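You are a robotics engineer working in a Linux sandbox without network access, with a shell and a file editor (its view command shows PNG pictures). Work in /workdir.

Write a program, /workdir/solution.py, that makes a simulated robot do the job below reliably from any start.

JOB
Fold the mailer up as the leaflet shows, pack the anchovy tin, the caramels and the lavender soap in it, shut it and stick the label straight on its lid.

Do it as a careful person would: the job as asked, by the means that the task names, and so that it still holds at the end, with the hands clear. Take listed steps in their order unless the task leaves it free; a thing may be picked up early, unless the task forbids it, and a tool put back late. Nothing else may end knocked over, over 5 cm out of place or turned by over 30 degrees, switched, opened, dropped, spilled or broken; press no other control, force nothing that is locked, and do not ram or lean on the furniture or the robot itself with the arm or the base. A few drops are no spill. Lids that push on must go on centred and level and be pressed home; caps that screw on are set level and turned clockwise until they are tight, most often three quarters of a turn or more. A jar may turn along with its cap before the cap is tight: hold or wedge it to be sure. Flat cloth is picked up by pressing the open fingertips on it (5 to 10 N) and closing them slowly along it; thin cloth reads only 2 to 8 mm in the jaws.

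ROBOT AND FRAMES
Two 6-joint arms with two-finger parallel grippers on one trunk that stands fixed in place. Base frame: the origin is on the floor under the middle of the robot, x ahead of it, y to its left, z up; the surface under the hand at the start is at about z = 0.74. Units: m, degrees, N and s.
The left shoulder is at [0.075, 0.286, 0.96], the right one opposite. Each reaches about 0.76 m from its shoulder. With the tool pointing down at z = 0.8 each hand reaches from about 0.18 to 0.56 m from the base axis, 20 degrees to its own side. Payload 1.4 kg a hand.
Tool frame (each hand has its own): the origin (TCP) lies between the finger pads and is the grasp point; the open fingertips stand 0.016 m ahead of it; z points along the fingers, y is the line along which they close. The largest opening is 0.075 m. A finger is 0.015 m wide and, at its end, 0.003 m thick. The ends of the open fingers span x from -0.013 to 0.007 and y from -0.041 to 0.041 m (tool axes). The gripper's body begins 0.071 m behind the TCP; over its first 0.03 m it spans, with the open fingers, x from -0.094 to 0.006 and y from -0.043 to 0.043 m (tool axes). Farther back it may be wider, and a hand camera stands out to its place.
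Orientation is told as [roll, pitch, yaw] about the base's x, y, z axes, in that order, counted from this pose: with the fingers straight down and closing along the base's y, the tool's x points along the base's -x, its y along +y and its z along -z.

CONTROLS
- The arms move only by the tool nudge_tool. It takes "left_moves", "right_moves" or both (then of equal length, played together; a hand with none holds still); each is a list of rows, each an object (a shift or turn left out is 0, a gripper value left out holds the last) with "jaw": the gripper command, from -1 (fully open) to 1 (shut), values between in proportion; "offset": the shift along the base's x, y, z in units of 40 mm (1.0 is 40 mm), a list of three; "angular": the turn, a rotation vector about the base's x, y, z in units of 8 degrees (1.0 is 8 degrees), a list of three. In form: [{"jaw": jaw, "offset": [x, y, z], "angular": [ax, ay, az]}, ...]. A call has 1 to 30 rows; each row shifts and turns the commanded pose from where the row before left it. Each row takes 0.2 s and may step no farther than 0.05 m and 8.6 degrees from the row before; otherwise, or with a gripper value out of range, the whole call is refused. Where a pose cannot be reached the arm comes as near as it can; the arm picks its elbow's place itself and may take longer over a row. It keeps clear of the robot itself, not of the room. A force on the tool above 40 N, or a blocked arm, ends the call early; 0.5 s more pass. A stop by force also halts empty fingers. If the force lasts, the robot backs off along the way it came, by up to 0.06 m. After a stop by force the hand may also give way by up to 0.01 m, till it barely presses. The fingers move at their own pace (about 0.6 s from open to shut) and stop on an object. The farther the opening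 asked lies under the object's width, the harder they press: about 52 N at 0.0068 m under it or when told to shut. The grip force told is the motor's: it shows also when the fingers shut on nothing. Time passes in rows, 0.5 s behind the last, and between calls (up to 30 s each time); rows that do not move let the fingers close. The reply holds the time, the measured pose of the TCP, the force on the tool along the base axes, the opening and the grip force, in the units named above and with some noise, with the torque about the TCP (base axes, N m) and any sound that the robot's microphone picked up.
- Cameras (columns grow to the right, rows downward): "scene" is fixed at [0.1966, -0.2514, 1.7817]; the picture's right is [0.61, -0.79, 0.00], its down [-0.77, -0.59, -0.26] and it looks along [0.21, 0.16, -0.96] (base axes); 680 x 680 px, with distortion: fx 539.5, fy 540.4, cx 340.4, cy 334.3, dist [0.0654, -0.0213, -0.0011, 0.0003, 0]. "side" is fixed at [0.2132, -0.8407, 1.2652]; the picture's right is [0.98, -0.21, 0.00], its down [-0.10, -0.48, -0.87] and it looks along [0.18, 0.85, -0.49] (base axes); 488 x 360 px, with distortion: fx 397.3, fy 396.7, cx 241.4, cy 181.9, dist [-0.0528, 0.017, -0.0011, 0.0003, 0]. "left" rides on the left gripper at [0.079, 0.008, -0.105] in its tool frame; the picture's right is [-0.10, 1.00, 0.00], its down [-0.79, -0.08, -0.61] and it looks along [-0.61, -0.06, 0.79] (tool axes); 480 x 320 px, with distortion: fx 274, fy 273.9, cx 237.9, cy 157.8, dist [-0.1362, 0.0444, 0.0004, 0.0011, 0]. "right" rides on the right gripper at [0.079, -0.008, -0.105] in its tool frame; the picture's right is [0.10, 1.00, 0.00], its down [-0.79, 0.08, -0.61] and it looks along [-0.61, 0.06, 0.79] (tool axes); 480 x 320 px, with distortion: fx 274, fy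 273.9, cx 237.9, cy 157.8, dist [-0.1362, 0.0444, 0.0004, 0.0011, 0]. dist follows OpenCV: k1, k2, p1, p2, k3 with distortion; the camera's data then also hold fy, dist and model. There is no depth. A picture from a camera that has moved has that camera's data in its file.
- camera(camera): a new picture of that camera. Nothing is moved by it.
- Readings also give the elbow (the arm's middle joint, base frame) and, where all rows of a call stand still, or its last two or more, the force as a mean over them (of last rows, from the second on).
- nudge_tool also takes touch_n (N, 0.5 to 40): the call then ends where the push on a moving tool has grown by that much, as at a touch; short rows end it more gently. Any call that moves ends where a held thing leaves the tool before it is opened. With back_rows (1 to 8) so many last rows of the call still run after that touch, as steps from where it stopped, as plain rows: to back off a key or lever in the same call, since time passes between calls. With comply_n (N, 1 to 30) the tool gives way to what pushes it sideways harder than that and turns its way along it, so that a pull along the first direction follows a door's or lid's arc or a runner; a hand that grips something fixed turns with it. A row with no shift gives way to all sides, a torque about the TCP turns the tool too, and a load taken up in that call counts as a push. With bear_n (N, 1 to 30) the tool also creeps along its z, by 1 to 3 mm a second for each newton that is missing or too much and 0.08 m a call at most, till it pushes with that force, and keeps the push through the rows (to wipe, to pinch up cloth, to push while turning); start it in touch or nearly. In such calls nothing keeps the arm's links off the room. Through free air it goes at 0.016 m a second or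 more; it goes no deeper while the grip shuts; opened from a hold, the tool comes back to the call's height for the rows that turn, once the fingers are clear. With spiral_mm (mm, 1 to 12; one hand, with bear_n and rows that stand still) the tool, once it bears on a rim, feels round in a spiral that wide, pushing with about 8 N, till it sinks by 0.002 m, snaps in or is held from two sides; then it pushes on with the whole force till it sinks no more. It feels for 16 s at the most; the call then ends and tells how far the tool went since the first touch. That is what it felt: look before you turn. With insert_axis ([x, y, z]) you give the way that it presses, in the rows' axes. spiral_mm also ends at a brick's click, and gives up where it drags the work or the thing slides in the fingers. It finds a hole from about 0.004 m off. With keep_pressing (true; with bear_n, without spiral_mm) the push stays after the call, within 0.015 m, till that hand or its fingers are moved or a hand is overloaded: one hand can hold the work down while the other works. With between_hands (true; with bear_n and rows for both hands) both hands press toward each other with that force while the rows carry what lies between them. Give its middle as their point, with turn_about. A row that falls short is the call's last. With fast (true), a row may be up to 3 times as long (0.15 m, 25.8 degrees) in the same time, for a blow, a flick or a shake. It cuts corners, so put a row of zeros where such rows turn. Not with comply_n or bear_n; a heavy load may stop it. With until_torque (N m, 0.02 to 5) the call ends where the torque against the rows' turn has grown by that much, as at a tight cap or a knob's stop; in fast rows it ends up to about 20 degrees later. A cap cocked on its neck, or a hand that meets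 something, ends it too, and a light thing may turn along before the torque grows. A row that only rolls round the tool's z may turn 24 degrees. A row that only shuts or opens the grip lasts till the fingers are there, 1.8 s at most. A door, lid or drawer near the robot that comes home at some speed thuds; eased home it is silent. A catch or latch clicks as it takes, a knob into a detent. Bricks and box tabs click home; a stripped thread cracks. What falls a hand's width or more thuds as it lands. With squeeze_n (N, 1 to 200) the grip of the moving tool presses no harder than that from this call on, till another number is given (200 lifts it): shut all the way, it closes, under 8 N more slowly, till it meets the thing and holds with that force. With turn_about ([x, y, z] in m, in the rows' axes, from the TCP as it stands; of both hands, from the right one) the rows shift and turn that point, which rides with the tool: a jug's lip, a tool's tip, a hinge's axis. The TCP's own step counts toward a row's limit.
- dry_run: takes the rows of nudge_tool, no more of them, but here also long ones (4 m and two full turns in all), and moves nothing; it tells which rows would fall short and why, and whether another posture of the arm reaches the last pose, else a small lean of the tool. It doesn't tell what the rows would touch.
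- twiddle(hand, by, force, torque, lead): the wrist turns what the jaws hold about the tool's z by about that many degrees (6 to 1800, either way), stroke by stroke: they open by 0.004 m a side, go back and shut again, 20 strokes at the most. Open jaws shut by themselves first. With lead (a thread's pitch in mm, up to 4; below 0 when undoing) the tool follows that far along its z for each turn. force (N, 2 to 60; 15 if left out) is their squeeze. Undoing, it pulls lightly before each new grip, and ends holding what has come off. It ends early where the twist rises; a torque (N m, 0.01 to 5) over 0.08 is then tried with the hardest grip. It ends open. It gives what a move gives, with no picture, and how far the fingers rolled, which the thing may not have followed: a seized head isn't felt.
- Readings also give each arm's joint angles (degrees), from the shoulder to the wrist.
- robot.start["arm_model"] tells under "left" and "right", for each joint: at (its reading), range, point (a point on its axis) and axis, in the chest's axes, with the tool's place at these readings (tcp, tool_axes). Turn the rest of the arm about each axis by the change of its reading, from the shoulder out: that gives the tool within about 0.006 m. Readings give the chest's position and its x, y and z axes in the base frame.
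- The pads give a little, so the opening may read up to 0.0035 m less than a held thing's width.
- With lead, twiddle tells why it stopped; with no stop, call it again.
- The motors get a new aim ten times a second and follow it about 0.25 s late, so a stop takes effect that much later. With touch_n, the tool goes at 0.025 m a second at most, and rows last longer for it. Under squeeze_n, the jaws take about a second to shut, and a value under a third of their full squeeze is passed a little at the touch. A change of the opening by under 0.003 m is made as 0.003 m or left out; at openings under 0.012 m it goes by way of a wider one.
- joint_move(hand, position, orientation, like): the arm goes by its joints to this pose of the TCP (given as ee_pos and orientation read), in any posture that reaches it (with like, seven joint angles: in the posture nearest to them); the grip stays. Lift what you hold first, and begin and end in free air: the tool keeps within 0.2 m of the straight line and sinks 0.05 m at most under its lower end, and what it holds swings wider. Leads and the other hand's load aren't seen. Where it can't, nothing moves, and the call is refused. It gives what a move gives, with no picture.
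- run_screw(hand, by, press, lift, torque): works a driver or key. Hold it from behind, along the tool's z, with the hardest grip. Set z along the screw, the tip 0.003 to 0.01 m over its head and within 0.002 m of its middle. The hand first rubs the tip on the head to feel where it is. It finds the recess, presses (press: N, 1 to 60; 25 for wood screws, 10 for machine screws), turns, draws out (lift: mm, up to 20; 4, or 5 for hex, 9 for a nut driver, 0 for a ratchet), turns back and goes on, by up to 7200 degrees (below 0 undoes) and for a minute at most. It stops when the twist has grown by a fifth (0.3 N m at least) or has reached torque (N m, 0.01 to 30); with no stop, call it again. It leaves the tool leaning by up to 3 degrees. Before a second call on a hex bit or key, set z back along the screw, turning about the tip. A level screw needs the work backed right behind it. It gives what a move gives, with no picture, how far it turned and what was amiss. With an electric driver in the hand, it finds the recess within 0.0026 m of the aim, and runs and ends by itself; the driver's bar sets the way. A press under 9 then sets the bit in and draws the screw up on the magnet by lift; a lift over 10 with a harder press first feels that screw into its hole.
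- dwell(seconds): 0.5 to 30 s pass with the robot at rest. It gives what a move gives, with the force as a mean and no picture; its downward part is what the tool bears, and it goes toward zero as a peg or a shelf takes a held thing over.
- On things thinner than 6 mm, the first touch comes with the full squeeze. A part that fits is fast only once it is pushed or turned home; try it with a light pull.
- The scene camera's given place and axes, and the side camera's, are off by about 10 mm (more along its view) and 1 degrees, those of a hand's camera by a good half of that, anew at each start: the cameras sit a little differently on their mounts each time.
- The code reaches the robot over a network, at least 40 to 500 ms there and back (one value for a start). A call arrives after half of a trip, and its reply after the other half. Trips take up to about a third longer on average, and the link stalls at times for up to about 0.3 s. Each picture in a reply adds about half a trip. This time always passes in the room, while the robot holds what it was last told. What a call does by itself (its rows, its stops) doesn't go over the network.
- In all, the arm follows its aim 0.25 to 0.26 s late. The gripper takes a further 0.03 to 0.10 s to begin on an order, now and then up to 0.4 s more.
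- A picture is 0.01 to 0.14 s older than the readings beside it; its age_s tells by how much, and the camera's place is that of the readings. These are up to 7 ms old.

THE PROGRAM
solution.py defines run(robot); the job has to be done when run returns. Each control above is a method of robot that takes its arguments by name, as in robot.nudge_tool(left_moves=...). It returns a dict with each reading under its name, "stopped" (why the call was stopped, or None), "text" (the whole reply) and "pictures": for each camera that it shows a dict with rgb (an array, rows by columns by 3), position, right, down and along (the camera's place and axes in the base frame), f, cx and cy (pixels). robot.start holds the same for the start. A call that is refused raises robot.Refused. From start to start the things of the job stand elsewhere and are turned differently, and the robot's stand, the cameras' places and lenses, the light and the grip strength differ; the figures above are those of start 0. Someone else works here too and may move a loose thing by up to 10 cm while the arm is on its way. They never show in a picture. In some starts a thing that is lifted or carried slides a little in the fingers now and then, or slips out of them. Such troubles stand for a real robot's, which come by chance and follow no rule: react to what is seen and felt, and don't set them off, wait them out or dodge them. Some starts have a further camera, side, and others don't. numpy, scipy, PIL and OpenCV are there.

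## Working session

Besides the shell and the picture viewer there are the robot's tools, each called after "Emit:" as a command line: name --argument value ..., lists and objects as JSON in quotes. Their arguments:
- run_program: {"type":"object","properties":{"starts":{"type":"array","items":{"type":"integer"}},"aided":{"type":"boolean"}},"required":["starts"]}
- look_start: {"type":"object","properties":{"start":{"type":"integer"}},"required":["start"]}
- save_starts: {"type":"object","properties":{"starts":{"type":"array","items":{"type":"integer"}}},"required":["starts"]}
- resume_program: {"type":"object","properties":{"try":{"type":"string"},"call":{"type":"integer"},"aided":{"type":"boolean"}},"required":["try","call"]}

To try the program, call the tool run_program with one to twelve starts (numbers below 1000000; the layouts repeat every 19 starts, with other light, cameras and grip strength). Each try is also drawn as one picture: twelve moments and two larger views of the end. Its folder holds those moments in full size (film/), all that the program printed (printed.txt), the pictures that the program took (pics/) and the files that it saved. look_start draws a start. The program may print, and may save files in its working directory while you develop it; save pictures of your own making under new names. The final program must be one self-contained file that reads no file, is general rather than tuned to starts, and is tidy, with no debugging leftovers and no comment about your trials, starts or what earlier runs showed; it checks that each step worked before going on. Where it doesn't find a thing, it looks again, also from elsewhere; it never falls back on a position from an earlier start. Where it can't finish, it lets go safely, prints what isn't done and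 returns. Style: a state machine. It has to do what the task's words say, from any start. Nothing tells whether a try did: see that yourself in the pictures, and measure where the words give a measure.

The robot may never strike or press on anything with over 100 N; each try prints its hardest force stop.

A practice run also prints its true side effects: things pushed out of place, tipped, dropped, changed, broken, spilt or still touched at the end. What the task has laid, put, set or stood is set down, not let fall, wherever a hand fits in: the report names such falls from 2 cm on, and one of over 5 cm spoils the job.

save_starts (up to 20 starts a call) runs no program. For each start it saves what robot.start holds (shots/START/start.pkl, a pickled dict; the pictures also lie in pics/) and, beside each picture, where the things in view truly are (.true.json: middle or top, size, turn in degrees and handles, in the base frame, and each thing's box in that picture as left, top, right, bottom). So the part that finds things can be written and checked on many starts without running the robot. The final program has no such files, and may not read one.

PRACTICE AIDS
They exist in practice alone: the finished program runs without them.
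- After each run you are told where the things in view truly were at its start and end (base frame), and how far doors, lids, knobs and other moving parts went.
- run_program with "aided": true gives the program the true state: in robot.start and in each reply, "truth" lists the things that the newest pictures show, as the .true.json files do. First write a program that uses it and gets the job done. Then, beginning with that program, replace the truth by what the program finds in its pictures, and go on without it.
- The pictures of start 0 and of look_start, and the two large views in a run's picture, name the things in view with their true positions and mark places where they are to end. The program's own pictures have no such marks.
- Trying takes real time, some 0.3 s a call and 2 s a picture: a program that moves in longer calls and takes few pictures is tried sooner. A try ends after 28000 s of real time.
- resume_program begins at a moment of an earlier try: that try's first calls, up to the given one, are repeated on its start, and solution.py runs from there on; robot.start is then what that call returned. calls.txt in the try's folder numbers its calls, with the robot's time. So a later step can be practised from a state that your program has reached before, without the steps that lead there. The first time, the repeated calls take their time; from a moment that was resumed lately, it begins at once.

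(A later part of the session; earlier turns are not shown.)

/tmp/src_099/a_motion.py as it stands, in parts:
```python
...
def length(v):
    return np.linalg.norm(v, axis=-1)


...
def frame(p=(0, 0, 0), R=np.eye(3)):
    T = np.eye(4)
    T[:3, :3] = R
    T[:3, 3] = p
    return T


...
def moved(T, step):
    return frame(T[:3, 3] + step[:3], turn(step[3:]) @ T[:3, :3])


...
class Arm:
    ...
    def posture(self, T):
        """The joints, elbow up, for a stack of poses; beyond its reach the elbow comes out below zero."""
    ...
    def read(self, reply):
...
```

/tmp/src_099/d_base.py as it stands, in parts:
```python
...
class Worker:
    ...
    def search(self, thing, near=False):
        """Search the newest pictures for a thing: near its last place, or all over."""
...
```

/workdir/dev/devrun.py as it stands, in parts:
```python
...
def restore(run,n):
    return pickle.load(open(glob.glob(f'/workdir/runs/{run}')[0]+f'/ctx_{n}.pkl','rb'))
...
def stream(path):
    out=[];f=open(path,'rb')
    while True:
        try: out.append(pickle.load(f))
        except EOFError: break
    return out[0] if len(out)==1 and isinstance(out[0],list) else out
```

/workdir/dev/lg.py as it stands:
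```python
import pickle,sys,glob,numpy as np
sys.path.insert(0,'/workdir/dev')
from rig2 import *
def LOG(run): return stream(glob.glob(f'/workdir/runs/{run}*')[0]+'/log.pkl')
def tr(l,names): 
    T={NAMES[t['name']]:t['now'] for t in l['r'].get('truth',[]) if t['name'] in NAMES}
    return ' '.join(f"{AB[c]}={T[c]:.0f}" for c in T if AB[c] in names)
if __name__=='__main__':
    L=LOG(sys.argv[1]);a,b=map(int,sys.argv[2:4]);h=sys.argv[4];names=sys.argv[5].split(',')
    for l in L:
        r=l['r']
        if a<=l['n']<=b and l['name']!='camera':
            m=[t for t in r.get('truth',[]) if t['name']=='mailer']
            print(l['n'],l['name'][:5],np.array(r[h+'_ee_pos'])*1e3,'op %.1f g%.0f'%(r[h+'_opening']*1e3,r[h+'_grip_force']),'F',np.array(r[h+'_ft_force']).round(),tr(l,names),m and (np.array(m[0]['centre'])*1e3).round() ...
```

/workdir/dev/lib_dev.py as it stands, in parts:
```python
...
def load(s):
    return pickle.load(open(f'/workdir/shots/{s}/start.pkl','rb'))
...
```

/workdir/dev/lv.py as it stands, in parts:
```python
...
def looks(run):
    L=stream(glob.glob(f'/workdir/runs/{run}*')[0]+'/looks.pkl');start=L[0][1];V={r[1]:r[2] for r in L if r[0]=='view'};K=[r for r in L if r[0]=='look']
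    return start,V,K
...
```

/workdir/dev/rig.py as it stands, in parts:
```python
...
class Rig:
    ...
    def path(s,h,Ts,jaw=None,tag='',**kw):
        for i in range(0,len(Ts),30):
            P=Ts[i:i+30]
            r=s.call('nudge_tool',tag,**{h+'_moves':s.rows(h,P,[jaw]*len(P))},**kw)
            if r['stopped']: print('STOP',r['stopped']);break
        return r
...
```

```bash
cd /workdir/dev; cat > blk3.py <<'EOF'
"""lead in joint space, for blocked calls and the longest unblocked"""
from lg import *
from scipy.spatial.transform import Rotation as Ro
def pose(r,h): return frame(r[h+'_ee_pos'],Ro.from_euler('xyz',r[h+'_orientation'],degrees=True).as_matrix()@DOWN)
rows=[]
for run in sorted(sum([glob.glob('/workdir/runs/'+a+'*') for a in sys.argv[1:]],[])):
    try: L=stream(run+'/log.pkl');st=stream(run+'/looks.pkl');st=st[0][1] if st[0][0]=='start' else st[0][0]
    except Exception: continue
    A={h:Arm(h,st) for h in HANDS} if 'arm_model' in st else A
    C={h:pose(st,h) for h in HANDS};prev=st
    for l in L:
        r=l['r']
        if l['name']=='joint_move': C[l['kw']['hand']]=frame(l['kw']['position'],Ro.from_euler('xyz',l['kw']['orientation'],degrees=True).as_matrix()@DOWN)
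        if l['name']!='nudge_tool': continue
        stop=r['stopped'];m=re.search(r'row (\d+)',stop or '')
        for h in HANDS:
            rs=l['kw'].get(h+'_moves',[]);C0=C[h]
            for x in rs[:int(m[1]) if m else 99]: C[h]=moved(C[h],np.r_[np.array(x['offset'])*.04,np.radians(np.array(x['angular'])*8)])
            blocked=bool(stop and 'blocked' in stop and h in stop)
            if rs and (blocked or not stop):
                P=pose(prev if blocked else r,h);g=gap(C[h],P);F=np.array((prev if blocked else r)[h+'_ft_force'])
                if blocked or length(g[:3])>.055:
                    dq=np.degrees(A[h].posture(C[h])-A[h].posture(P))
                    rows.append((blocked,length(g[:3])*1e3,np.degrees(length(g[3:])),length(F),dq,F,g[:3]*1e3,length(gap(C[h],C0)[:3])*1e3,run[14:],l['n'],h[0]))
        if stop: C={h:pose(r,h) for h in HANDS}
        prev=r
pickle.dump(rows,open('/tmp/blk3.pkl','wb'))
for b in rows:
    if b[0]: print('B lead %.0f rot %.0f F %.0f'%b[1:4],'dq',b[4].round(),'F',b[5].round(),'g',b[6].round(),'mv %.0f'%b[7],*b[8:])
U=[b for b in rows if not b[0]];print(len(U),'max dq',np.max([abs(b[4]) for b in U],0),'rot',max(b[2] for b in U))
for b in sorted(U,key=lambda b:-(b[1]-3.7*b[3]))[:14]: print('  lead %.0f rot %.0f F %.0f'%b[1:4],'dq',b[4].round(),'F',b[5].round(),'g',b[6].round(),'mv %.0f'%b[7],*b[8:])
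EOF
python blk3.py 096 097 098 099
```

```text
B lead 84 rot 15 F 12 dq [ 1. -4. -3. -8. -4.  2.] F [ -3. -11.   4.] g [22. 62. 53.] mv 25 098_start1 952 r
B lead 87 rot 14 F 11 dq [-2. -4. -4. -5.  2. -2.] F [-7. -2. -9.] g [45. 30. 68.] mv 5 098_start16 197 r
B lead 88 rot 14 F 17 dq [-1. -4. -3. -6.  1. -2.] F [-11. -13.   1.] g [40. 43. 65.] mv 29 098_start4 328 r
B lead 84 rot 14 F 15 dq [-1. -4. -3. -6.  1. -2.] F [-10. -11.   0.] g [37. 41. 63.] mv 31 098_start4 366 r
B lead 85 rot 15 F 12 dq [ 1. -4. -2. -8. -4.  2.] F [ -2. -12.   2.] g [24. 59. 56.] mv 26 099_start20 992 r
B lead 81 rot 14 F 12 dq [-1. -3. -3. -6.  3. -2.] F [-9. -9.  0.] g [43. 38. 58.] mv 25 099_start23 278 r
B lead 103 rot 14 F 10 dq [-2. -5. -6. -1.  3. -3.] F [-8. -6. -3.] g [45. 37. 85.] mv 38 099_start23 280 r
B lead 71 rot 12 F 15 dq [-1. -3. -3. -5.  1. -2.] F [ -9. -12.  -0.] g [33. 36. 51.] mv 25 099_start23 291 r
B lead 98 rot 12 F 8 dq [-1. -5. -7.  1.  1. -2.] F [-6. -5. -3.] g [37. 35. 83.] mv 41 099_start23 293 r
B lead 62 rot 10 F 16 dq [-1. -3. -3. -4.  1. -2.] F [-10. -12.   0.] g [27. 32. 46.] mv 25 099_start23 304 r
B lead 75 rot 11 F 9 dq [-1. -4. -3. -3.  0. -1.] F [-4. -1. -8.] g [28. 31. 62.] mv 4 099_start23 373 r
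B lead 74 rot 10 F 9 dq [-1. -3. -3. -3.  1. -2.] F [-4. -3. -7.] g [31. 29. 60.] mv 4 099_start23 483 r
B lead 74 rot 10 F 9 dq [-1. -3. -4. -3.  0. -2.] F [-4. -2. -8.] g [30. 30. 61.] mv 4 099_start23 535 r
1295 max dq [15.9 16.8 30.3 35.5 16.  24.2] rot 23.54384514541691
  lead 92 rot 5 F 1 dq [  4.  15. -28.  14.  -1.  -1.] F [-0.  0.  1.] g [62. 68.  2.] mv 19 098_start4 174 r
  lead 96 rot 5 F 4 dq [  4.  16. -29.  11.  -1.  -0.] F [-1.  0. -4.] g [65. 69. 14.] mv 83 098_start4 175 r
  lead 95 rot 5 F 4 dq [  5.  17. -29.  11.  -1.   0.] F [-1.  0. -4.] g [63. 70. 14.] mv 32 098_start4 179 r
  lead 108 rot 7 F 8 dq [  4.  16. -30.  11.   1.  -2.] F [-7. -2.  4.] g [81. 71. -6.] mv 118 098_start4 171 r
  lead 84 rot 3 F 2 dq [-16.  10.  10. -36.   4. -24.] F [-0.  1.  2.] g [-33.  48. -60.] mv 47 098_start4 67 l
  lead 82 rot 8 F 1 dq [-14.   4.  -8.   3.  -2.  -6.] F [-0.  0.  1.] g [57. 58.  5.] mv 22 098_start4 172 l
  lead 79 rot 3 F 2 dq [-15.  10.   9. -33.   3. -23.] F [ 1. -0. -1.] g [-29.  45. -57.] mv 4 098_start4 68 l
  lead 84 rot 8 F 3 dq [-14.   6.  -9.   0.  -3.  -6.] F [-1. -1. -3.] g [59. 59. 10.] mv 78 098_start4 173 l
  lead 85 rot 8 F 4 dq [-14.   7.  -9.  -0.  -3.  -6.] F [-0. -1. -3.] g [59. 59. 11.] mv 28 098_start4 176 l
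  lead 76 rot 2 F 4 dq [-16.   2.  12. -29.   2. -24.] F [-1.  0. -4.] g [-28.  48. -52.] mv 76 098_start4 69 l
  lead 121 rot 18 F 17 dq [-0.  7.  3.  7. -2.  1.] F [-1. -0. 17.] g [-46. -67. -90.] mv 86 099_start20 1195 r
  lead 76 rot 14 F 6 dq [ 1. -3. -3. -7. -3.  2.] F [-0. -4. -4.] g [23. 56. 46.] mv 23 098_start1 1035 r
  lead 90 rot 15 F 10 dq [-1. -3. -4. -7.  0. -2.] F [-6. -3. -7.] g [46. 42. 64.] mv 6 098_start7 213 r
  lead 75 rot 13 F 6 dq [-1. -3. -3. -6.  1. -2.] F [-4. -2. -4.] g [35. 36. 56.] mv 4 098_start1 253 r
```

```bash
cd /workdir/dev; python - <<'EOF'
import pickle,numpy as np
np.set_printoptions(precision=1,suppress=True,linewidth=200)
rows=pickle.load(open('/tmp/blk3.pkl','rb'))
for run in ('099_start23','098_start4','099_start20'):
  for b in rows:
    if b[8]==run and b[6][2]>35: print('B' if b[0] else ' ','lead %.0f rot %.0f F %.0f'%b[1:4],'dq',b[4].round(),'F',b[5].round(),'g',b[6].round(),'mv %.0f'%b[7],*b[8:])
EOF
python - <<'EOF'
import sys;sys.path.insert(0,'/workdir/dev')
from lg import *
L=LOG('099_start23')
for l in L:
    if l['n'] in (277,278,372,373): print(l['n'],l['r']['text'][:900].replace('\n',' | '),'\n')
EOF
```

```text
B lead 81 rot 14 F 12 dq [-1. -3. -3. -6.  3. -2.] F [-9. -9.  0.] g [43. 38. 58.] mv 25 099_start23 278 r
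  lead 71 rot 13 F 10 dq [-1. -3. -2. -8.  2. -2.] F [-8. -6. -3.] g [39. 36. 48.] mv 78 099_start23 279 r
B lead 103 rot 14 F 10 dq [-2. -5. -6. -1.  3. -3.] F [-8. -6. -3.] g [45. 37. 85.] mv 38 099_start23 280 r
B lead 71 rot 12 F 15 dq [-1. -3. -3. -5.  1. -2.] F [ -9. -12.  -0.] g [33. 36. 51.] mv 25 099_start23 291 r
  lead 62 rot 11 F 8 dq [-1. -3. -2. -6.  1. -2.] F [-6. -5. -3.] g [30. 34. 43.] mv 68 099_start23 292 r
B lead 98 rot 12 F 8 dq [-1. -5. -7.  1.  1. -2.] F [-6. -5. -3.] g [37. 35. 83.] mv 41 099_start23 293 r
B lead 62 rot 10 F 16 dq [-1. -3. -3. -4.  1. -2.] F [-10. -12.   0.] g [27. 32. 46.] mv 25 099_start23 304 r
  lead 58 rot 10 F 5 dq [-1. -3. -2. -4.  1. -1.] F [-2. -2. -4.] g [26. 29. 43.] mv 32 099_start23 337 r
  lead 60 rot 10 F 6 dq [-1. -3. -3. -4.  1. -2.] F [-3. -3. -5.] g [28. 28. 45.] mv 37 099_start23 338 r
  lead 55 rot 8 F 6 dq [-0. -3. -2. -3.  1. -1.] F [-1. -2. -6.] g [17. 26. 46.] mv 3 099_start23 368 r
  lead 60 rot 8 F 8 dq [-1. -3. -3. -2.  1. -1.] F [-3. -2. -7.] g [21. 26. 50.] mv 7 099_start23 369 r
  lead 66 rot 10 F 8 dq [-1. -3. -2. -4.  1. -1.] F [-2. -2. -7.] g [23. 29. 54.] mv 7 099_start23 370 r
  lead 69 rot 10 F 9 dq [-1. -3. -3. -4.  1. -1.] F [-2. -2. -8.] g [24. 31. 56.] mv 3 099_start23 371 r
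  lead 71 rot 11 F 9 dq [-1. -4. -3. -4.  1. -1.] F [-4. -1. -8.] g [27. 30. 58.] mv 5 099_start23 372 r
B lead 75 rot 11 F 9 dq [-1. -4. -3. -3.  0. -1.] F [-4. -1. -8.] g [28. 31. 62.] mv 4 099_start23 373 r
  lead 55 rot 8 F 7 dq [-0. -3. -2. -3.  0. -1.] F [-4. -3. -5.] g [20. 25. 45.] mv 4 099_start23 420 r
  lead 58 rot 9 F 7 dq [-0. -3. -2. -4.  0. -1.] F [-2. -2. -6.] g [21. 27. 47.] mv 3 099_start23 421 r
  lead 64 rot 10 F 8 dq [-1. -3. -2. -4.  0. -1.] F [-4. -3. -6.] g [24. 28. 51.] mv 8 099_start23 422 r
  lead 60 rot 9 F 8 dq [-1. -3. -3. -3.  1. -1.] F [-4. -3. -6.] g [24. 25. 49.] mv 9 099_start23 479 r
  lead 64 rot 9 F 8 dq [-1. -3. -3. -3.  1. -1.] F [-3. -2. -7.] g [25. 27. 52.] mv 4 099_start23 480 r
  lead 68 rot 10 F 8 dq [-1. -3. -3. -4.  1. -1.] F [-4. -3. -7.] g [27. 29. 55.] mv 4 099_start23 481 r
  lead 70 rot 11 F 9 dq [-1. -3. -3. -4.  1. -1.] F [-4. -3. -7.] g [30. 28. 57.] mv 6 099_start23 482 r
B lead 74 rot 10 F 9 dq [-1. -3. -3. -3.  1. -2.] F [-4. -3. -7.] g [31. 29. 60.] mv 4 099_start23 483 r
  lead 59 rot 9 F 6 dq [-1. -3. -3. -3.  1. -2.] F [-4. -1. -5.] g [22. 26. 49.] mv 8 099_start23 531 r
  lead 64 rot 9 F 8 dq [-1. -3. -3. -3.  1. -2.] F [-4. -2. -7.] g [24. 28. 53.] mv 5 099_start23 532 r
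  lead 68 rot 10 F 8 dq [-1. -3. -3. -4.  1. -2.] F [-4. -2. -7.] g [25. 30. 55.] mv 4 099_start23 533 r
  lead 70 rot 10 F 9 dq [-1. -3. -3. -4.  1. -2.] F [-4. -2. -8.] g [29. 28. 57.] mv 6 099_start23 534 r
B lead 74 rot 10 F 9 dq [-1. -3. -4. -3.  0. -2.] F [-4. -2. -8.] g [30. 30. 61.] mv 4 099_start23 535 r
  lead 77 rot 15 F 17 dq [ -1.  -0.  -3. -11.   2.  -3.] F [-11. -13.   1.] g [48. 48. 37.] mv 23 098_start4 327 r
B lead 88 rot 14 F 17 dq [-1. -4. -3. -6.  1. -2.] F [-11. -13.   1.] g [40. 43. 65.] mv 29 098_start4 328 r
B lead 84 rot 14 F 15 dq [-1. -4. -3. -6.  1. -2.] F [-10. -11.   0.] g [37. 41. 63.] mv 31 098_start4 366 r
  lead 79 rot 14 F 9 dq [-1. -3. -3. -7.  2. -2.] F [-6. -5. -4.] g [43. 42. 52.] mv 24 099_start20 191 r
  lead 83 rot 15 F 9 dq [-1. -3. -3. -8.  3. -3.] F [-7. -4. -4.] g [46. 42. 55.] mv 38 099_start20 192 r
  lead 63 rot 10 F 8 dq [-0. -3. -2. -5.  2. -1.] F [-3. -1. -7.] g [24. 33. 48.] mv 82 099_start20 221 r
  lead 68 rot 10 F 8 dq [-0. -3. -3. -4.  1. -2.] F [-3. -1. -7.] g [27. 33. 53.] mv 6 099_start20 222 r
  lead 72 rot 11 F 10 dq [-1. -3. -3. -4.  1. -2.] F [-4. -2. -9.] g [30. 32. 56.] mv 7 099_start20 223 r
  lead 75 rot 12 F 9 dq [-1. -3. -3. -5.  1. -1.] F [-4. -1. -8.] g [32. 34. 58.] mv 4 099_start20 224 r
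  lead 77 rot 12 F 9 dq [-1. -4. -3. -5.  1. -1.] F [-4. -3. -8.] g [32. 35. 60.] mv 3 099_start20 225 r
  lead 81 rot 13 F 10 dq [-1. -4. -3. -6.  1. -2.] F [-5. -4. -8.] g [35. 36. 64.] mv 8 099_start20 226 r
  lead 82 rot 13 F 9 dq [-1. -4. -3. -6.  1. -2.] F [-4. -2. -8.] g [35. 36. 64.] mv 2 099_start20 227 r
  lead 83 rot 13 F 9 dq [-1. -3. -3. -6.  1. -2.] F [-5. -3. -7.] g [36. 38. 65.] mv 6 099_start20 228 r
  lead 84 rot 13 F 9 dq [-1. -3. -4. -6.  1. -2.] F [-5. -4. -7.] g [36. 38. 65.] mv 4 099_start20 229 r
  lead 62 rot 10 F 8 dq [-1. -2. -3. -4.  1. -1.] F [-5. -3. -5.] g [29. 29. 46.] mv 16 099_start20 231 r
  lead 65 rot 11 F 9 dq [-1. -2. -3. -6.  1. -1.] F [-6. -4. -4.] g [30. 31. 49.] mv 7 099_start20 232 r
B lead 85 rot 15 F 12 dq [ 1. -4. -2. -8. -4.  2.] F [ -2. -12.   2.] g [24. 59. 56.] mv 26 099_start20 992 r
  lead 78 rot 14 F 8 dq [ 1. -3. -3. -7. -4.  2.] F [-1. -7. -4.] g [22. 57. 48.] mv 22 099_start20 1090 r
  lead 77 rot 14 F 8 dq [ 1. -2. -3. -7. -3.  2.] F [-2. -7. -4.] g [22. 58. 46.] mv 15 099_start20 1091 r
  lead 76 rot 14 F 8 dq [ 1. -2. -3. -8. -4.  2.] F [-2. -8. -2.] g [20. 58. 44.] mv 14 099_start20 1092 r
277 clock: 404.8 | left_ee_pos: [0.4089, 0.2862, 0.7538] | left_orientation: [-23.1, -33.6, -28.2] | left_ft_force: [-3.1, 2.1, 27.6] | left_wrist_torque: [0.11, -0.12, -0.06] | left_opening: 0.0 | left_grip_force: 45.6 | left_joint angles: [-11.1, 35.4, 0.0, 119.8, 14.1, 51.2, -42.5] | left_elbow: [0.23, 0.333, 1.175] | right_ee_pos: [0.3024, 0.1566, 0.7733] | right_orientation: [-12.9, -14.5, 139.7] | right_ft_force: [-8.9, -8.6, 0.4] | right_wrist_torque: [-0.05, 0.12, -0.06] | right_opening: 0.075 | right_grip_force: 3.2 | right_joint angles: [63.2, 53.2, 0.0, 75.3, 35.3, 79.3, -73.3] | right_elbow: [0.164, -0.093, 1.1182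] | right joints allow a turn about the tool's z of: [200.0, -40.0] | chest position: [-0.0007, -0.0003, 0.9599] | chest axes: [[1.0, 0.0, 0.0006], [0.0, 1.0, 0.0003], [-0.0006, -0.0003, 1.0]] 

278 clock: 407.4 | left_ee_pos: [0.4115, 0.285, 0.7566] | left_orientation: [-23.5, -34.5, -27.9] | left_ft_force: [-0.6, 1.2, 4.0] | left_wrist_torque: [0.08, -0.12, -0.02] | left_opening: 0.0 | left_grip_force: 45.7 | left_joint angles: [-11.2, 35.1, 0.0, 119.7, 13.8, 50.4, -42.4] | left_elbow: [0.2288, 0.333, 1.176] | right_ee_pos: [0.2983, 0.1565, 0.7739] | right_orientation: [-12.2, -15.0, 139.7] | right_ft_force: [-0.9, 1.3, -0.5] | right_wrist_torque: [0.09, -0.05, 0.03] | right_opening: 0.0746 | right_grip_force: 0.6 | right_joint angles: [63.4, 53.2, 0.0, 75.0, 36.1, 78.7, -73.1] | right_elbow: [0.164, -0.093, 1.1182] | right joints allow a turn about the tool's z of: [200.0, -40.0] | chest position: [-0.0003, -0.0, 0.9599] | chest axes: [[1.0, 0.0, 0.0002], [0.0, 1.0, 0.0], [-0.0002, 0.0, 1.0]] | stops so far: 1 | stopped in row 7 (right hand): the arm was blocked (hand on something outside); the commanded pose is now the  

372 clock: 573.9 | left_ee_pos: [0.3501, 0.2394, 0.7522] | left_orientation: [-30.4, -7.2, 19.3] | left_ft_force: [-1.9, 1.4, 26.6] | left_wrist_torque: [0.01, -0.1, -0.01] | left_opening: 0.0 | left_grip_force: 45.9 | left_joint angles: [-5.4, 28.6, 0.0, 136.1, 0.6, 62.2, 15.6] | left_elbow: [0.206, 0.3141, 1.1921] | right_ee_pos: [0.3038, 0.1476, 0.7973] | right_orientation: [-29.4, -18.6, 138.4] | right_ft_force: [-4.1, -0.8, -8.1] | right_wrist_torque: [0.06, -0.09, -0.09] | right_opening: 0.0749 | right_grip_force: 1.7 | right_joint angles: [63.3, 39.5, 0.0, 101.7, 5.3, 81.8, -67.7] | right_elbow: [0.1449, -0.1321, 1.1639] | right joints allow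 a turn about the tool's z of: [190.0, -40.0] | chest position: [-0.0002, -0.0004, 0.96] | chest axes: [[1.0, 0.0, 0.0004], [0.0, 1.0, 0.0002], [-0.0004, -0.0002, 1.0]] | stops so far: 5 

373 clock: 575.7 | left_ee_pos: [0.3541, 0.2374, 0.7555] | left_orientation: [-31.5, -7.7, 19.3] | left_ft_force: [0.2, 0.6, 4.5] | left_wrist_torque: [0.04, -0.08, -0.03] | left_opening: 0.0 | left_grip_force: 46.1 | left_joint angles: [-5.5, 28.4, 0.0, 135.8, 0.3, 61.3, 15.7] | left_elbow: [0.2047, 0.3141, 1.1921] | right_ee_pos: [0.3002, 0.1467, 0.7959] | right_orientation: [-28.2, -18.8, 138.2] | right_ft_force: [-0.8, 0.9, 0.1] | right_wrist_torque: [-0.03, 0.04, 0.01] | right_opening: 0.0746 | right_grip_force: 0.0 | right_joint angles: [63.4, 39.7, 0.0, 101.1, 6.8, 81.3, -67.5] | right_elbow: [0.1438, -0.1312, 1.163] | right joints allow a turn about the tool's z of: [190.0, -50.0] | chest position: [0.0, -0.0002, 0.96] | chest axes: [[1.0, 0.0, 0.0001], [0.0, 1.0, 0.0], [-0.0001, 0.0, 1.0]] | stops so far: 6 | stopped in row 3 (right hand): the arm was blocked (hand on something outside); the commanded pose is now the measur 
```

View /workdir/runs/099_start23/pics/367_side.png

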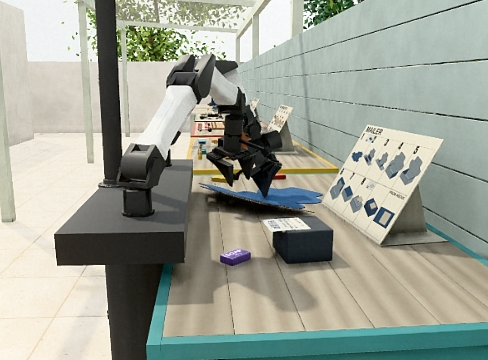

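View /workdir/runs/099_start23/pics/409_scene.png

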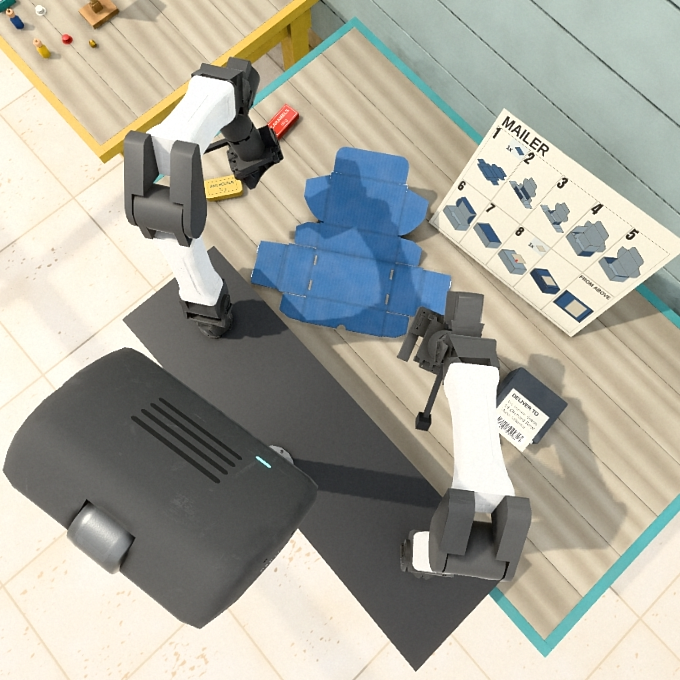

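```bash
cd /workdir/dev; cat > blk4.py <<'EOF'
"""lead against the true pose"""
from lg import *
from scipy.spatial.transform import Rotation as Ro
def pose(r,h): return frame(r[h+'_ee_pos'],Ro.from_euler('xyz',r[h+'_orientation'],degrees=True).as_matrix()@DOWN)
rows=[]
for run in sorted(sum([glob.glob('/workdir/runs/'+a+'*') for a in sys.argv[1:]],[])):
    try: L=stream(run+'/log.pkl');st=stream(run+'/looks.pkl');st=st[0][1] if st[0][0]=='start' else st[0][0]
    except Exception: continue
    ns=sorted(int(f.split('_')[-1][:-4]) for f in glob.glob(run+'/ctx_*.pkl'))
    if not ns: continue
    w,T=restore(run.split('/')[-1],ns[min(1,len(ns)-1)]);A=w.hands.arms
    bias=w.sight.pose('mailer')[:3,3]-np.r_[T['mailer']['centre'][:2],TABLE]
    C={h:pose(st,h) for h in HANDS};prev=st
    for l in L:
        r=l['r']
        if l['name']=='joint_move': C[l['kw']['hand']]=frame(l['kw']['position'],Ro.from_euler('xyz',l['kw']['orientation'],degrees=True).as_matrix()@DOWN)
        if l['name']!='nudge_tool': continue
        stop=r['stopped'];m=re.search(r'row (\d+)',stop or '')
        for h in HANDS:
            rs=l['kw'].get(h+'_moves',[]);C0=C[h]
            for x in rs[:int(m[1]) if m else 99]: C[h]=moved(C[h],np.r_[np.array(x['offset'])*.04,np.radians(np.array(x['angular'])*8)])
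            blocked=bool(stop and 'blocked' in stop and h in stop)
            if rs and (blocked or not stop):
                rr=prev if blocked else r
                P=pose(rr,h);g=gap(C[h],P);F=np.array(rr[h+'_ft_force'])
                if (blocked or length(g[:3])>.05) and length(F)>4.5 and length(g[3:])>.1:
                    A[h].read(rr);gt=gap(C[h],A[h].pose);gt[:3]+=bias
                    rows.append((blocked,length(g[:3])*1e3,length(gt[:3])*1e3,np.degrees(length(gt[3:])),length(F),F,g[:3]*1e3,gt[:3]*1e3,run[14:],l['n'],h[0]))
        if stop: C={h:pose(r,h) for h in HANDS}
        prev=r
f=lambda b:print('B' if b[0] else ' ','lead %.0f true %.0f rot %.0f F %.0f'%b[1:5],'F',b[5].round(),'g',b[6].round(),'gt',b[7].round(),*b[8:])
for b in rows:
    if b[0]: f(b)
U=[b for b in rows if not b[0] and b[4]<14]
for b in sorted(U,key=lambda b:-b[2])[:16]: f(b)
pickle.dump(rows,open('/tmp/blk4.pkl','wb'))
EOF
python blk4.py 096 097 098 099
```

```text
B lead 84 true 87 rot 17 F 12 F [ -3. -11.   4.] g [22. 62. 53.] gt [20. 64. 55.] 098_start1 952 r
B lead 87 true 98 rot 17 F 11 F [-7. -2. -9.] g [45. 30. 68.] gt [41. 43. 78.] 098_start16 197 r
B lead 88 true 103 rot 20 F 17 F [-11. -13.   1.] g [40. 43. 65.] gt [40. 61. 72.] 098_start4 328 r
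B lead 84 true 99 rot 19 F 15 F [-10. -11.   0.] g [37. 41. 63.] gt [38. 59. 70.] 098_start4 366 r
B lead 85 true 88 rot 17 F 12 F [ -2. -12.   2.] g [24. 59. 56.] gt [22. 62. 58.] 099_start20 992 r
B lead 81 true 98 rot 19 F 12 F [-9. -9.  0.] g [43. 38. 58.] gt [39. 57. 69.] 099_start23 278 r
B lead 103 true 119 rot 19 F 10 F [-8. -6. -3.] g [45. 37. 85.] gt [42. 56. 96.] 099_start23 280 r
B lead 71 true 89 rot 17 F 15 F [ -9. -12.  -0.] g [33. 36. 51.] gt [30. 55. 62.] 099_start23 291 r
B lead 98 true 113 rot 17 F 8 F [-6. -5. -3.] g [37. 35. 83.] gt [34. 54. 94.] 099_start23 293 r
B lead 62 true 79 rot 16 F 16 F [-10. -12.   0.] g [27. 32. 46.] gt [23. 50. 56.] 099_start23 304 r
B lead 75 true 94 rot 16 F 9 F [-4. -1. -8.] g [28. 31. 62.] gt [25. 49. 77.] 099_start23 373 r
B lead 74 true 93 rot 16 F 9 F [-4. -3. -7.] g [31. 29. 60.] gt [28. 47. 75.] 099_start23 483 r
B lead 74 true 93 rot 16 F 9 F [-4. -2. -8.] g [30. 30. 61.] gt [27. 47. 76.] 099_start23 535 r
  lead 108 true 112 rot 13 F 8 F [-7. -2.  4.] g [81. 71. -6.] gt [83. 74. -5.] 098_start4 171 r
  lead 84 true 94 rot 18 F 11 F [ -1. -10.  -4.] g [19. 66. 49.] gt [18. 74. 55.] 098_start18 547 r
  lead 82 true 93 rot 17 F 10 F [-6. -2. -8.] g [42. 31. 63.] gt [38. 43. 73.] 098_start16 248 r
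  lead 82 true 93 rot 17 F 11 F [-7. -2. -9.] g [44. 29. 63.] gt [39. 41. 73.] 098_start16 196 r
  lead 87 true 93 rot 17 F 10 F [-6.  2. -8.] g [ 48. -40.  61.] gt [ 47. -43.  67.] 099_start24 583 l
  lead 87 true 92 rot 17 F 11 F [-8.  4. -7.] g [ 48. -40.  60.] gt [ 48. -44.  66.] 099_start24 584 l
  lead 80 true 91 rot 17 F 10 F [-6. -3. -8.] g [40. 31. 62.] gt [37. 43. 72.] 098_start16 247 r
  lead 86 true 91 rot 17 F 9 F [-5.  2. -7.] g [ 48. -39.  59.] gt [ 47. -43.  65.] 099_start24 582 l
  lead 85 true 91 rot 18 F 12 F [-9.  2. -8.] g [ 55. -29.  58.] gt [ 49. -39.  66.] 099_start21 215 l
  lead 79 true 91 rot 16 F 9 F [-5. -2. -7.] g [40. 31. 61.] gt [36. 43. 71.] 098_start16 246 r
  lead 71 true 90 rot 16 F 9 F [-4. -1. -8.] g [27. 30. 58.] gt [24. 48. 73.] 099_start23 372 r
  lead 84 true 90 rot 16 F 9 F [-5. -4. -7.] g [36. 38. 65.] gt [34. 45. 71.] 099_start20 229 r
  lead 85 true 90 rot 18 F 11 F [-8.  0. -8.] g [ 54. -30.  58.] gt [ 48. -40.  65.] 099_start21 214 l
  lead 85 true 90 rot 16 F 10 F [-6. -5. -7.] g [37. 40. 65.] gt [34. 45. 70.] 098_start1 249 r
  lead 81 true 90 rot 18 F 9 F [ 1. -8. -5.] g [19. 63. 47.] gt [18. 71. 52.] 098_start18 546 r
  lead 83 true 90 rot 16 F 9 F [-5. -3. -7.] g [36. 38. 65.] gt [34. 44. 71.] 099_start20 228 r
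```

```bash
cd /workdir/dev; python - <<'EOF'
import pickle,numpy as np
np.set_printoptions(precision=1,suppress=True,linewidth=200)
rows=pickle.load(open('/tmp/blk4.pkl','rb'))
U=[b for b in rows if not b[0]]
for lo in range(4,44,4):
    L=sorted([b for b in U if lo<=b[4]<lo+4],key=lambda b:-b[2])
    print(lo,len(L),' | '.join('%.0f(%.0f) z%.0f %s'%(b[2],b[1],b[7][2],b[8][4:]) for b in L[:4]))
EOF
grep -h "was blocked" ../runs/0[0-9][0-9]_*/trace.txt ../runs/0[0-9][0-9]_*/printed.txt 2>/dev/null | grep STOPPED | sed 's/\[[0-9]*\]//' | cut -c1-110 | sort | uniq -c | sort -rn | head -20
```

```text
4 83 85(66) z69 start23 | 84(64) z67 start23 | 83(64) z66 start23 | 82(78) z51 start3
8 444 112(108) z-5 start4 | 94(84) z55 start18 | 93(82) z73 start16 | 93(82) z73 start16
12 198 95(95) z52 start6 | 91(85) z66 start21 | 89(90) z-60 start17 | 89(72) z40 start4
16 120 115(115) z-85 start33 | 112(121) z-82 start20 | 110(114) z-89 start21 | 101(95) z-67 start36
20 259 131(123) z-82 start30 | 125(120) z-71 start24 | 123(124) z-86 start7 | 123(124) z-68 start12
24 237 128(119) z-76 start25 | 127(120) z-76 start6 | 126(124) z-80 start19 | 126(119) z-72 start36
28 102 125(119) z-71 start17 | 121(115) z-54 start7 | 117(117) z-54 start20 | 116(116) z-53 start1
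32 24 126(124) z-81 start15 | 125(123) z-80 start15 | 125(120) z-81 start6 | 124(123) z-79 start34
36 3 138(139) z-86 start17 | 126(127) z-80 start17 | 60(59) z-54 start1
40 0 
     14     STOPPED stopped in row 7 (right hand): the arm was blocked (hand on something outside); the commanded pose
      7     STOPPED stopped in row 4 (right hand): the arm was blocked (hand on something outside); the commanded pose
      7     STOPPED stopped in row 3 (right hand): the arm was blocked (hand on something outside); the commanded pose
      2     STOPPED stopped in row 6 (right hand): the arm was blocked (hand on something outside); the commanded pose
      1     STOPPED stopped in row 6 (left hand): the arm was blocked (hand on something outside); the commanded pose 
      1     STOPPED stopped in row 5 (right hand): the arm was blocked; the commanded pose is now the measured one
      1     STOPPED stopped in row 5 (right hand): the arm was blocked (hand on something outside); the commanded pose
      1     STOPPED stopped in row 5 (left hand): the arm was blocked (hand on something outside); the commanded pose 
      1     STOPPED stopped in row 4 (left hand): the arm was blocked (hand on something outside); the commanded pose 
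      1     STOPPED stopped in row 14 (right hand): the arm was blocked (arm near the robot's body); the commanded pos
      1     STOPPED stopped in row 13 (right hand): the arm was blocked (arm near the robot's body); the commanded pos
```

```bash
cd /workdir; grep -h -B4 "STOPPED.*passed its limit" runs/099_start20/trace.txt runs/099_start36/trace.txt | cut -c1-170 | head -40; grep -E "==|!!" runs/099_start20/trace.txt | cut -c1-150
```

```text
  [985] edge r [ -14.2 -223.6    0.6] miss [ 0.2 -3.4 -0.6] felt [ 0.7  9.1 -5.9]
  [988] down r [ -16.9 -240.4    0.1] miss [ 2.9  5.4 -0.1] felt [ 0.5  0.8 -3.4]
  [990] edge r [ -17.4 -225.5    0.4] miss [ 3.4 -1.5 -0.3] felt [ 1.3  9.3 -7.7]
   [992] STOPPED stopped in row 7 (right hand): the arm was blocked (hand on something outside); the commanded pose is now the measured one
   [993] STOPPED stopped in row 5 (left hand): the force on the tool passed its limit at 44 N (the readings are from after the stop); the commanded pose is now the measur
--
  [1016] room r 29
  [1019] locate mailer 130 0.96
  [1019] SEE mailer  365 197 y-4.6 err -15 -1 -0.6 0.1s
  [1021] down r [ -18.7 -241.5   -0. ] miss [4.7 6.5 0. ] felt [ 1.1  1.1 -5.3]
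   [1023] STOPPED stopped in row 3 (left hand): the force on the tool passed its limit at 40 N (the readings are from after the stop); the commanded pose is now the measu
--
  [1046] room r 29
  [1049] locate mailer 132 0.96
  [1049] SEE mailer  366 197 y-4.7 err -15 -1 0.3 0.1s
  [1051] down r [ -16.7 -241.3   -0.1] miss [2.7 6.3 0.1] felt [ 0.5  0.9 -4.7]
   [1053] STOPPED stopped in row 3 (left hand): the force on the tool passed its limit at 40 N (the readings are from after the stop); the commanded pose is now the measu
--
  [536] SEE mailer  382 -3 y0.1 err -7 -2 0.1 0.2s
  [539] room l 13
  [542] locate mailer 209 0.96
  [542] SEE mailer  383 -2 y0.1 err -6 -2 0.1 0.1s
   [545] STOPPED stopped in row 3 (left hand): the force on the tool passed its limit at 40 N (the readings are from after the stop); the commanded pose is now the measur
  [173] == crease the front and back walls ('right',)
  [251] == crease the front and back walls ('right',)
  [307] == crease the front and back walls ('right',)
  [363] == raise the back wall ('left', 105)
  [433] == stand the back wall up ('left', 156)
  [478] == stand the front wall up ('right', 158)
  [522] == stand the front wall up ('right', 164)
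  [560] == fold the right front ear in ('right', 'front', 142)
  [603] == fold the left front ear in ('left', 'front', 142)
  [792] == fold the right back ear in ('right', 'back', 142)
  [836] == fold the left back ear in ('left', 'back', 142)
  [965] == raise the right side ('right',)
  !! stopped in row 5 (left hand): the force on the tool passed its limit at 44 N (the readings are from after the stop); the commanded pose is now th
  [1008] == raise the right side ('right',)
  !! stopped in row 3 (left hand): the force on the tool passed its limit at 40 N (the readings are from after the stop); the commanded pose is now th
  [1038] == raise the right side ('right',)
  !! stopped in row 3 (left hand): the force on the tool passed its limit at 40 N (the readings are from after the stop); the commanded pose is now th
  [1068] == raise the right side ('right',)
  [1120] == roll the right side in ('right', 8)
  [1188] == raise the left side ('left',)
  [1296] == roll the left side in ('left', 15)
  [1341] == pack the anchovy tin ('anchovy tin',)
  [1380] == pack the caramels ('caramels',)
  [1416] == pack the lavender soap ('lavender soap',)
  [1454] == draw the goods off the walls ()
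  [1482] == fold the right wing in ('right', 155)
  [1526] == fold the left wing in ('left', 155)
  [1593] == crease the tuck flap (105,)
  [1627] == shut the lid (110,)
  [1658] == stick the label on (50, -15)
```

```bash
cd /workdir/dev; python - <<'EOF'
from lg import *
L=LOG('099_start20')
print([(l['n'],int(length(l['r']['left_ft_force']))) for l in L if l['name']!='camera' and (1012<l['n']<1024 or 1070<l['n']<1100)])
import collections
for s in (19,20,21,24,25,27,30,32,33,34,36):
    L=LOG(f'099_start{s}');F=[]
    for l in L:
        if l['name']=='dwell': F.append(int(max(length(l['r'][h+'_ft_force']) for h in HANDS)))
    print(s,F)
EOF
cd ..; awk '/\[173\] ==/,/\[363\] ==/' runs/099_start20/trace.txt | grep -E "swing (3[2-9]|[4-7][0-9]) .* r \[-(1[01]|[4-9])|held|SEE.*F=|scan front|==" | cut -c1-130 | tail -42
```

```text
[(1014, 13), (1015, 30), (1016, 32), (1017, 32), (1020, 32), (1021, 32), (1022, 30), (1023, 6), (1074, 13), (1075, 34), (1076, 36), (1077, 35), (1080, 35), (1081, 34), (1082, 36), (1083, 35), (1084, 35), (1085, 37), (1086, 36), (1087, 35), (1088, 35), (1089, 35), (1090, 36), (1091, 34), (1092, 35), (1093, 36), (1094, 36), (1098, 34), (1099, 34)]
19 [21, 18, 18, 21, 23, 27, 24, 27, 23, 27, 21, 21, 14, 23, 22, 20, 21, 22, 7]
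20 [29, 24, 18, 23, 20, 22, 20, 18, 21, 32, 31, 26, 21, 27, 25, 35, 15, 17, 18, 20, 24, 20, 11]
21 [21, 17, 19, 24, 25, 30, 26, 27, 25, 26, 25, 23, 14, 25, 25, 20, 21, 22, 8]
24 [26, 21, 20, 23, 27, 30, 27, 29, 26, 25, 25, 25, 15, 26, 25, 24]
25 [25, 18, 19, 21, 27, 31, 29, 27, 29, 27, 27, 27, 14, 23, 24, 21, 20, 22, 8]
27 [23, 19, 16, 24, 25, 30, 25, 25, 25, 25, 23, 24, 13, 24, 23, 21, 21, 21, 9]
30 [27, 19, 18, 23, 27, 34, 26, 27, 27, 28, 23, 23, 15, 22, 22, 22, 24, 22, 9]
32 [24, 19, 19, 23, 27, 30, 28, 26, 25, 26, 23, 22, 14, 26, 25, 22, 22, 23, 9]
33 [20, 17, 18, 30, 26, 28, 26, 28, 26, 27, 25, 25, 14, 25, 23, 22, 20, 22, 8]
34 [25, 19, 18, 22, 26, 32, 27, 26, 27, 28, 24, 24, 14, 24, 24, 21, 22, 21, 10]
36 [26, 22, 19, 21, 21, 25, 26, 31, 27, 26, 27, 25, 26, 26, 15, 25, 25, 22, 22, 21, 10]
  [228] swing 36 force 8.0 r [-107.4  -30.6   20.1] miss [3.5 0.  3.9] felt [ 6.1 -0.2  6.6]
  [229] swing 40 force 8.0 r [-106.   -30.9   23.4] miss [4.7 0.3 4.1] felt [ 6.  -0.3  6.4]
  [231] swing 48 force 2.5 r [-102.5  -30.7   29.4] miss [6.7 0.1 4. ] felt [ 2.6 -0.3  2. ]
  [232] swing 48 force 3.3 r [-100.5  -30.6   31.8] miss [4.6 0.1 1.6] felt [4.  0.2 1. ]
  [233] swing 55 force 3.7 r [-93.2 -30.6  38.9] miss [ 3.5  0.1 -0.3] felt [4.3 0.4 0.8]
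  [234] swing 62 force 4.0 r [-76.5 -29.9  48.9] miss [-6.5 -0.7 -6. ] felt [3.5 0.3 0.4]
  [235] swing 70 force 3.1 r [-74.  -30.1  49.6] miss [-2.7 -0.4 -3.7] felt [ 3.2  0.3 -0.1]
  [236] held r [-73.4 -29.9  49.9] miss [-3.3 -0.6 -4. ] felt [ 3.6  0.5 -0.6]
  [251] SEE mailer  340 174 y36.0 err -12 0 -0.0 F=42(41) B=24(24) 0.3s
  [251] scan front 42 40 7
  [251] == crease the front and back walls ('right',)
  [268] swing 36 force 0.0 r [-68.2 -26.5  97.9] miss [-11.7  -2.4  -6.5] felt [-0.4 -0.2 -0.8]
  [269] swing 43 force 0.0 r [-57.2 -27.2 115.5] miss [-8.4 -1.7 -6.7] felt [-0.2 -0.  -1.2]
  [270] swing 51 force 0.0 r [-45.2 -26.5 130.5] miss [-4.1 -2.4 -6.2] felt [-0.  -0.1 -1.1]
  [272] swing 65 force 0.0 r [-11.4 -27.1 153.1] miss [-0.3 -1.8 -4.5] felt [ 0.2 -0.1 -0.9]
  [274] held r [ 14.1 -28.4 166.5] miss [ -6.9  -0.5 -10.2] felt [ 0.1  0.3 -1.8]
  [284] swing 32 force 0.0 r [-85.2 -30.8  29.3] miss [-21.    0.3  -9. ] felt [-0.9  0.3 -0.4]
  [285] swing 36 force 0.0 r [-87.1 -30.6  30.2] miss [-16.8   0.1  -6.2] felt [-1.   0.   0.1]
  [286] swing 40 force 0.0 r [-87.9 -30.3  31.7] miss [-13.4  -0.2  -4.3] felt [-0.9 -0.   0.3]
  [288] swing 48 force 2.5 r [-65.7 -25.2  52.3] miss [-30.1  -5.4 -19. ] felt [-0.3 -0.  -0. ]
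  [289] swing 55 force 0.0 r [-78.3 -28.2  46.4] miss [-11.4  -2.4  -7.8] felt [-0.4  0.2 -1.2]
  [290] swing 62 force 0.0 r [-71.7 -27.2  51.6] miss [-11.3  -3.4  -8.7] felt [-0.4 -0.  -1.4]
  [291] swing 70 force 0.0 r [-67.9 -28.1  53.1] miss [-8.8 -2.4 -7.2] felt [-0.9 -0.1 -0.8]
  [292] held r [-68.1 -28.6  53.1] miss [-8.6 -1.9 -7.2] felt [-0.4  0.1 -1.3]
  [307] SEE mailer  345 176 y34.5 err -13 0 0.5 F=19(19) 0.3s
  [307] scan front 19 16 1
  [307] == crease the front and back walls ('right',)
  [324] swing 37 force 0.1 r [-68.1 -24.8 100.4] miss [-9.7 -4.1 -6.1] felt [-0.5 -0.6 -0.4]
  [325] swing 44 force 0.0 r [-57.3 -24.6 115.7] miss [-6.4 -4.3 -4.8] felt [ 0.1 -0.2 -0.8]
  [326] swing 51 force 0.0 r [-45.  -24.8 129.4] miss [-2.7 -4.1 -3.8] felt [-0.1 -0.4 -0.3]
  [330] held r [  4.2 -25.8 157.6] miss [ 3.  -3.  -1.3] felt [ 1.5  0.1 -0.9]
  [340] swing 32 force 0.0 r [-95.6 -27.4  22.6] miss [-10.6  -3.1  -2.2] felt [ 0.5 -0.2 -0.3]
  [341] swing 36 force 0.0 r [-96.2 -27.6  23.4] miss [-7.7 -3.   0.6] felt [-0.3 -0.7  1.3]
  [342] swing 40 force 0.0 r [-96.9 -28.   24. ] miss [-4.4 -2.5  3.4] felt [-1.1 -1.   2.4]
  [344] swing 48 force 2.5 r [-87.  -28.4  34.3] miss [-8.9 -2.2 -0.9] felt [-0.1 -0.8  3.6]
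  [345] swing 55 force 1.8 r [-85.9 -28.   39.2] miss [-3.8 -2.5 -0.6] felt [ 0.9 -0.3  1.7]
  [346] swing 62 force 1.4 r [-84.  -28.3  40.8] miss [ 1.  -2.3  2.1] felt [ 0.7 -0.6  1.9]
  [347] swing 70 force 1.6 r [-78.8 -28.5  43.8] miss [ 2.1 -2.   2.1] felt [ 1.7 -0.3  1.3]
  [348] held r [-78.6 -28.4  43.9] miss [ 2.  -2.1  2. ] felt [ 1.9 -0.2  1. ]
  [363] SEE mailer  344 176 y34.3 err -13 -0 0.3 F=34(33) B=30(30) 0.3s
  [363] scan front 34 32 -21
  [363] == raise the back wall ('left', 105)
```

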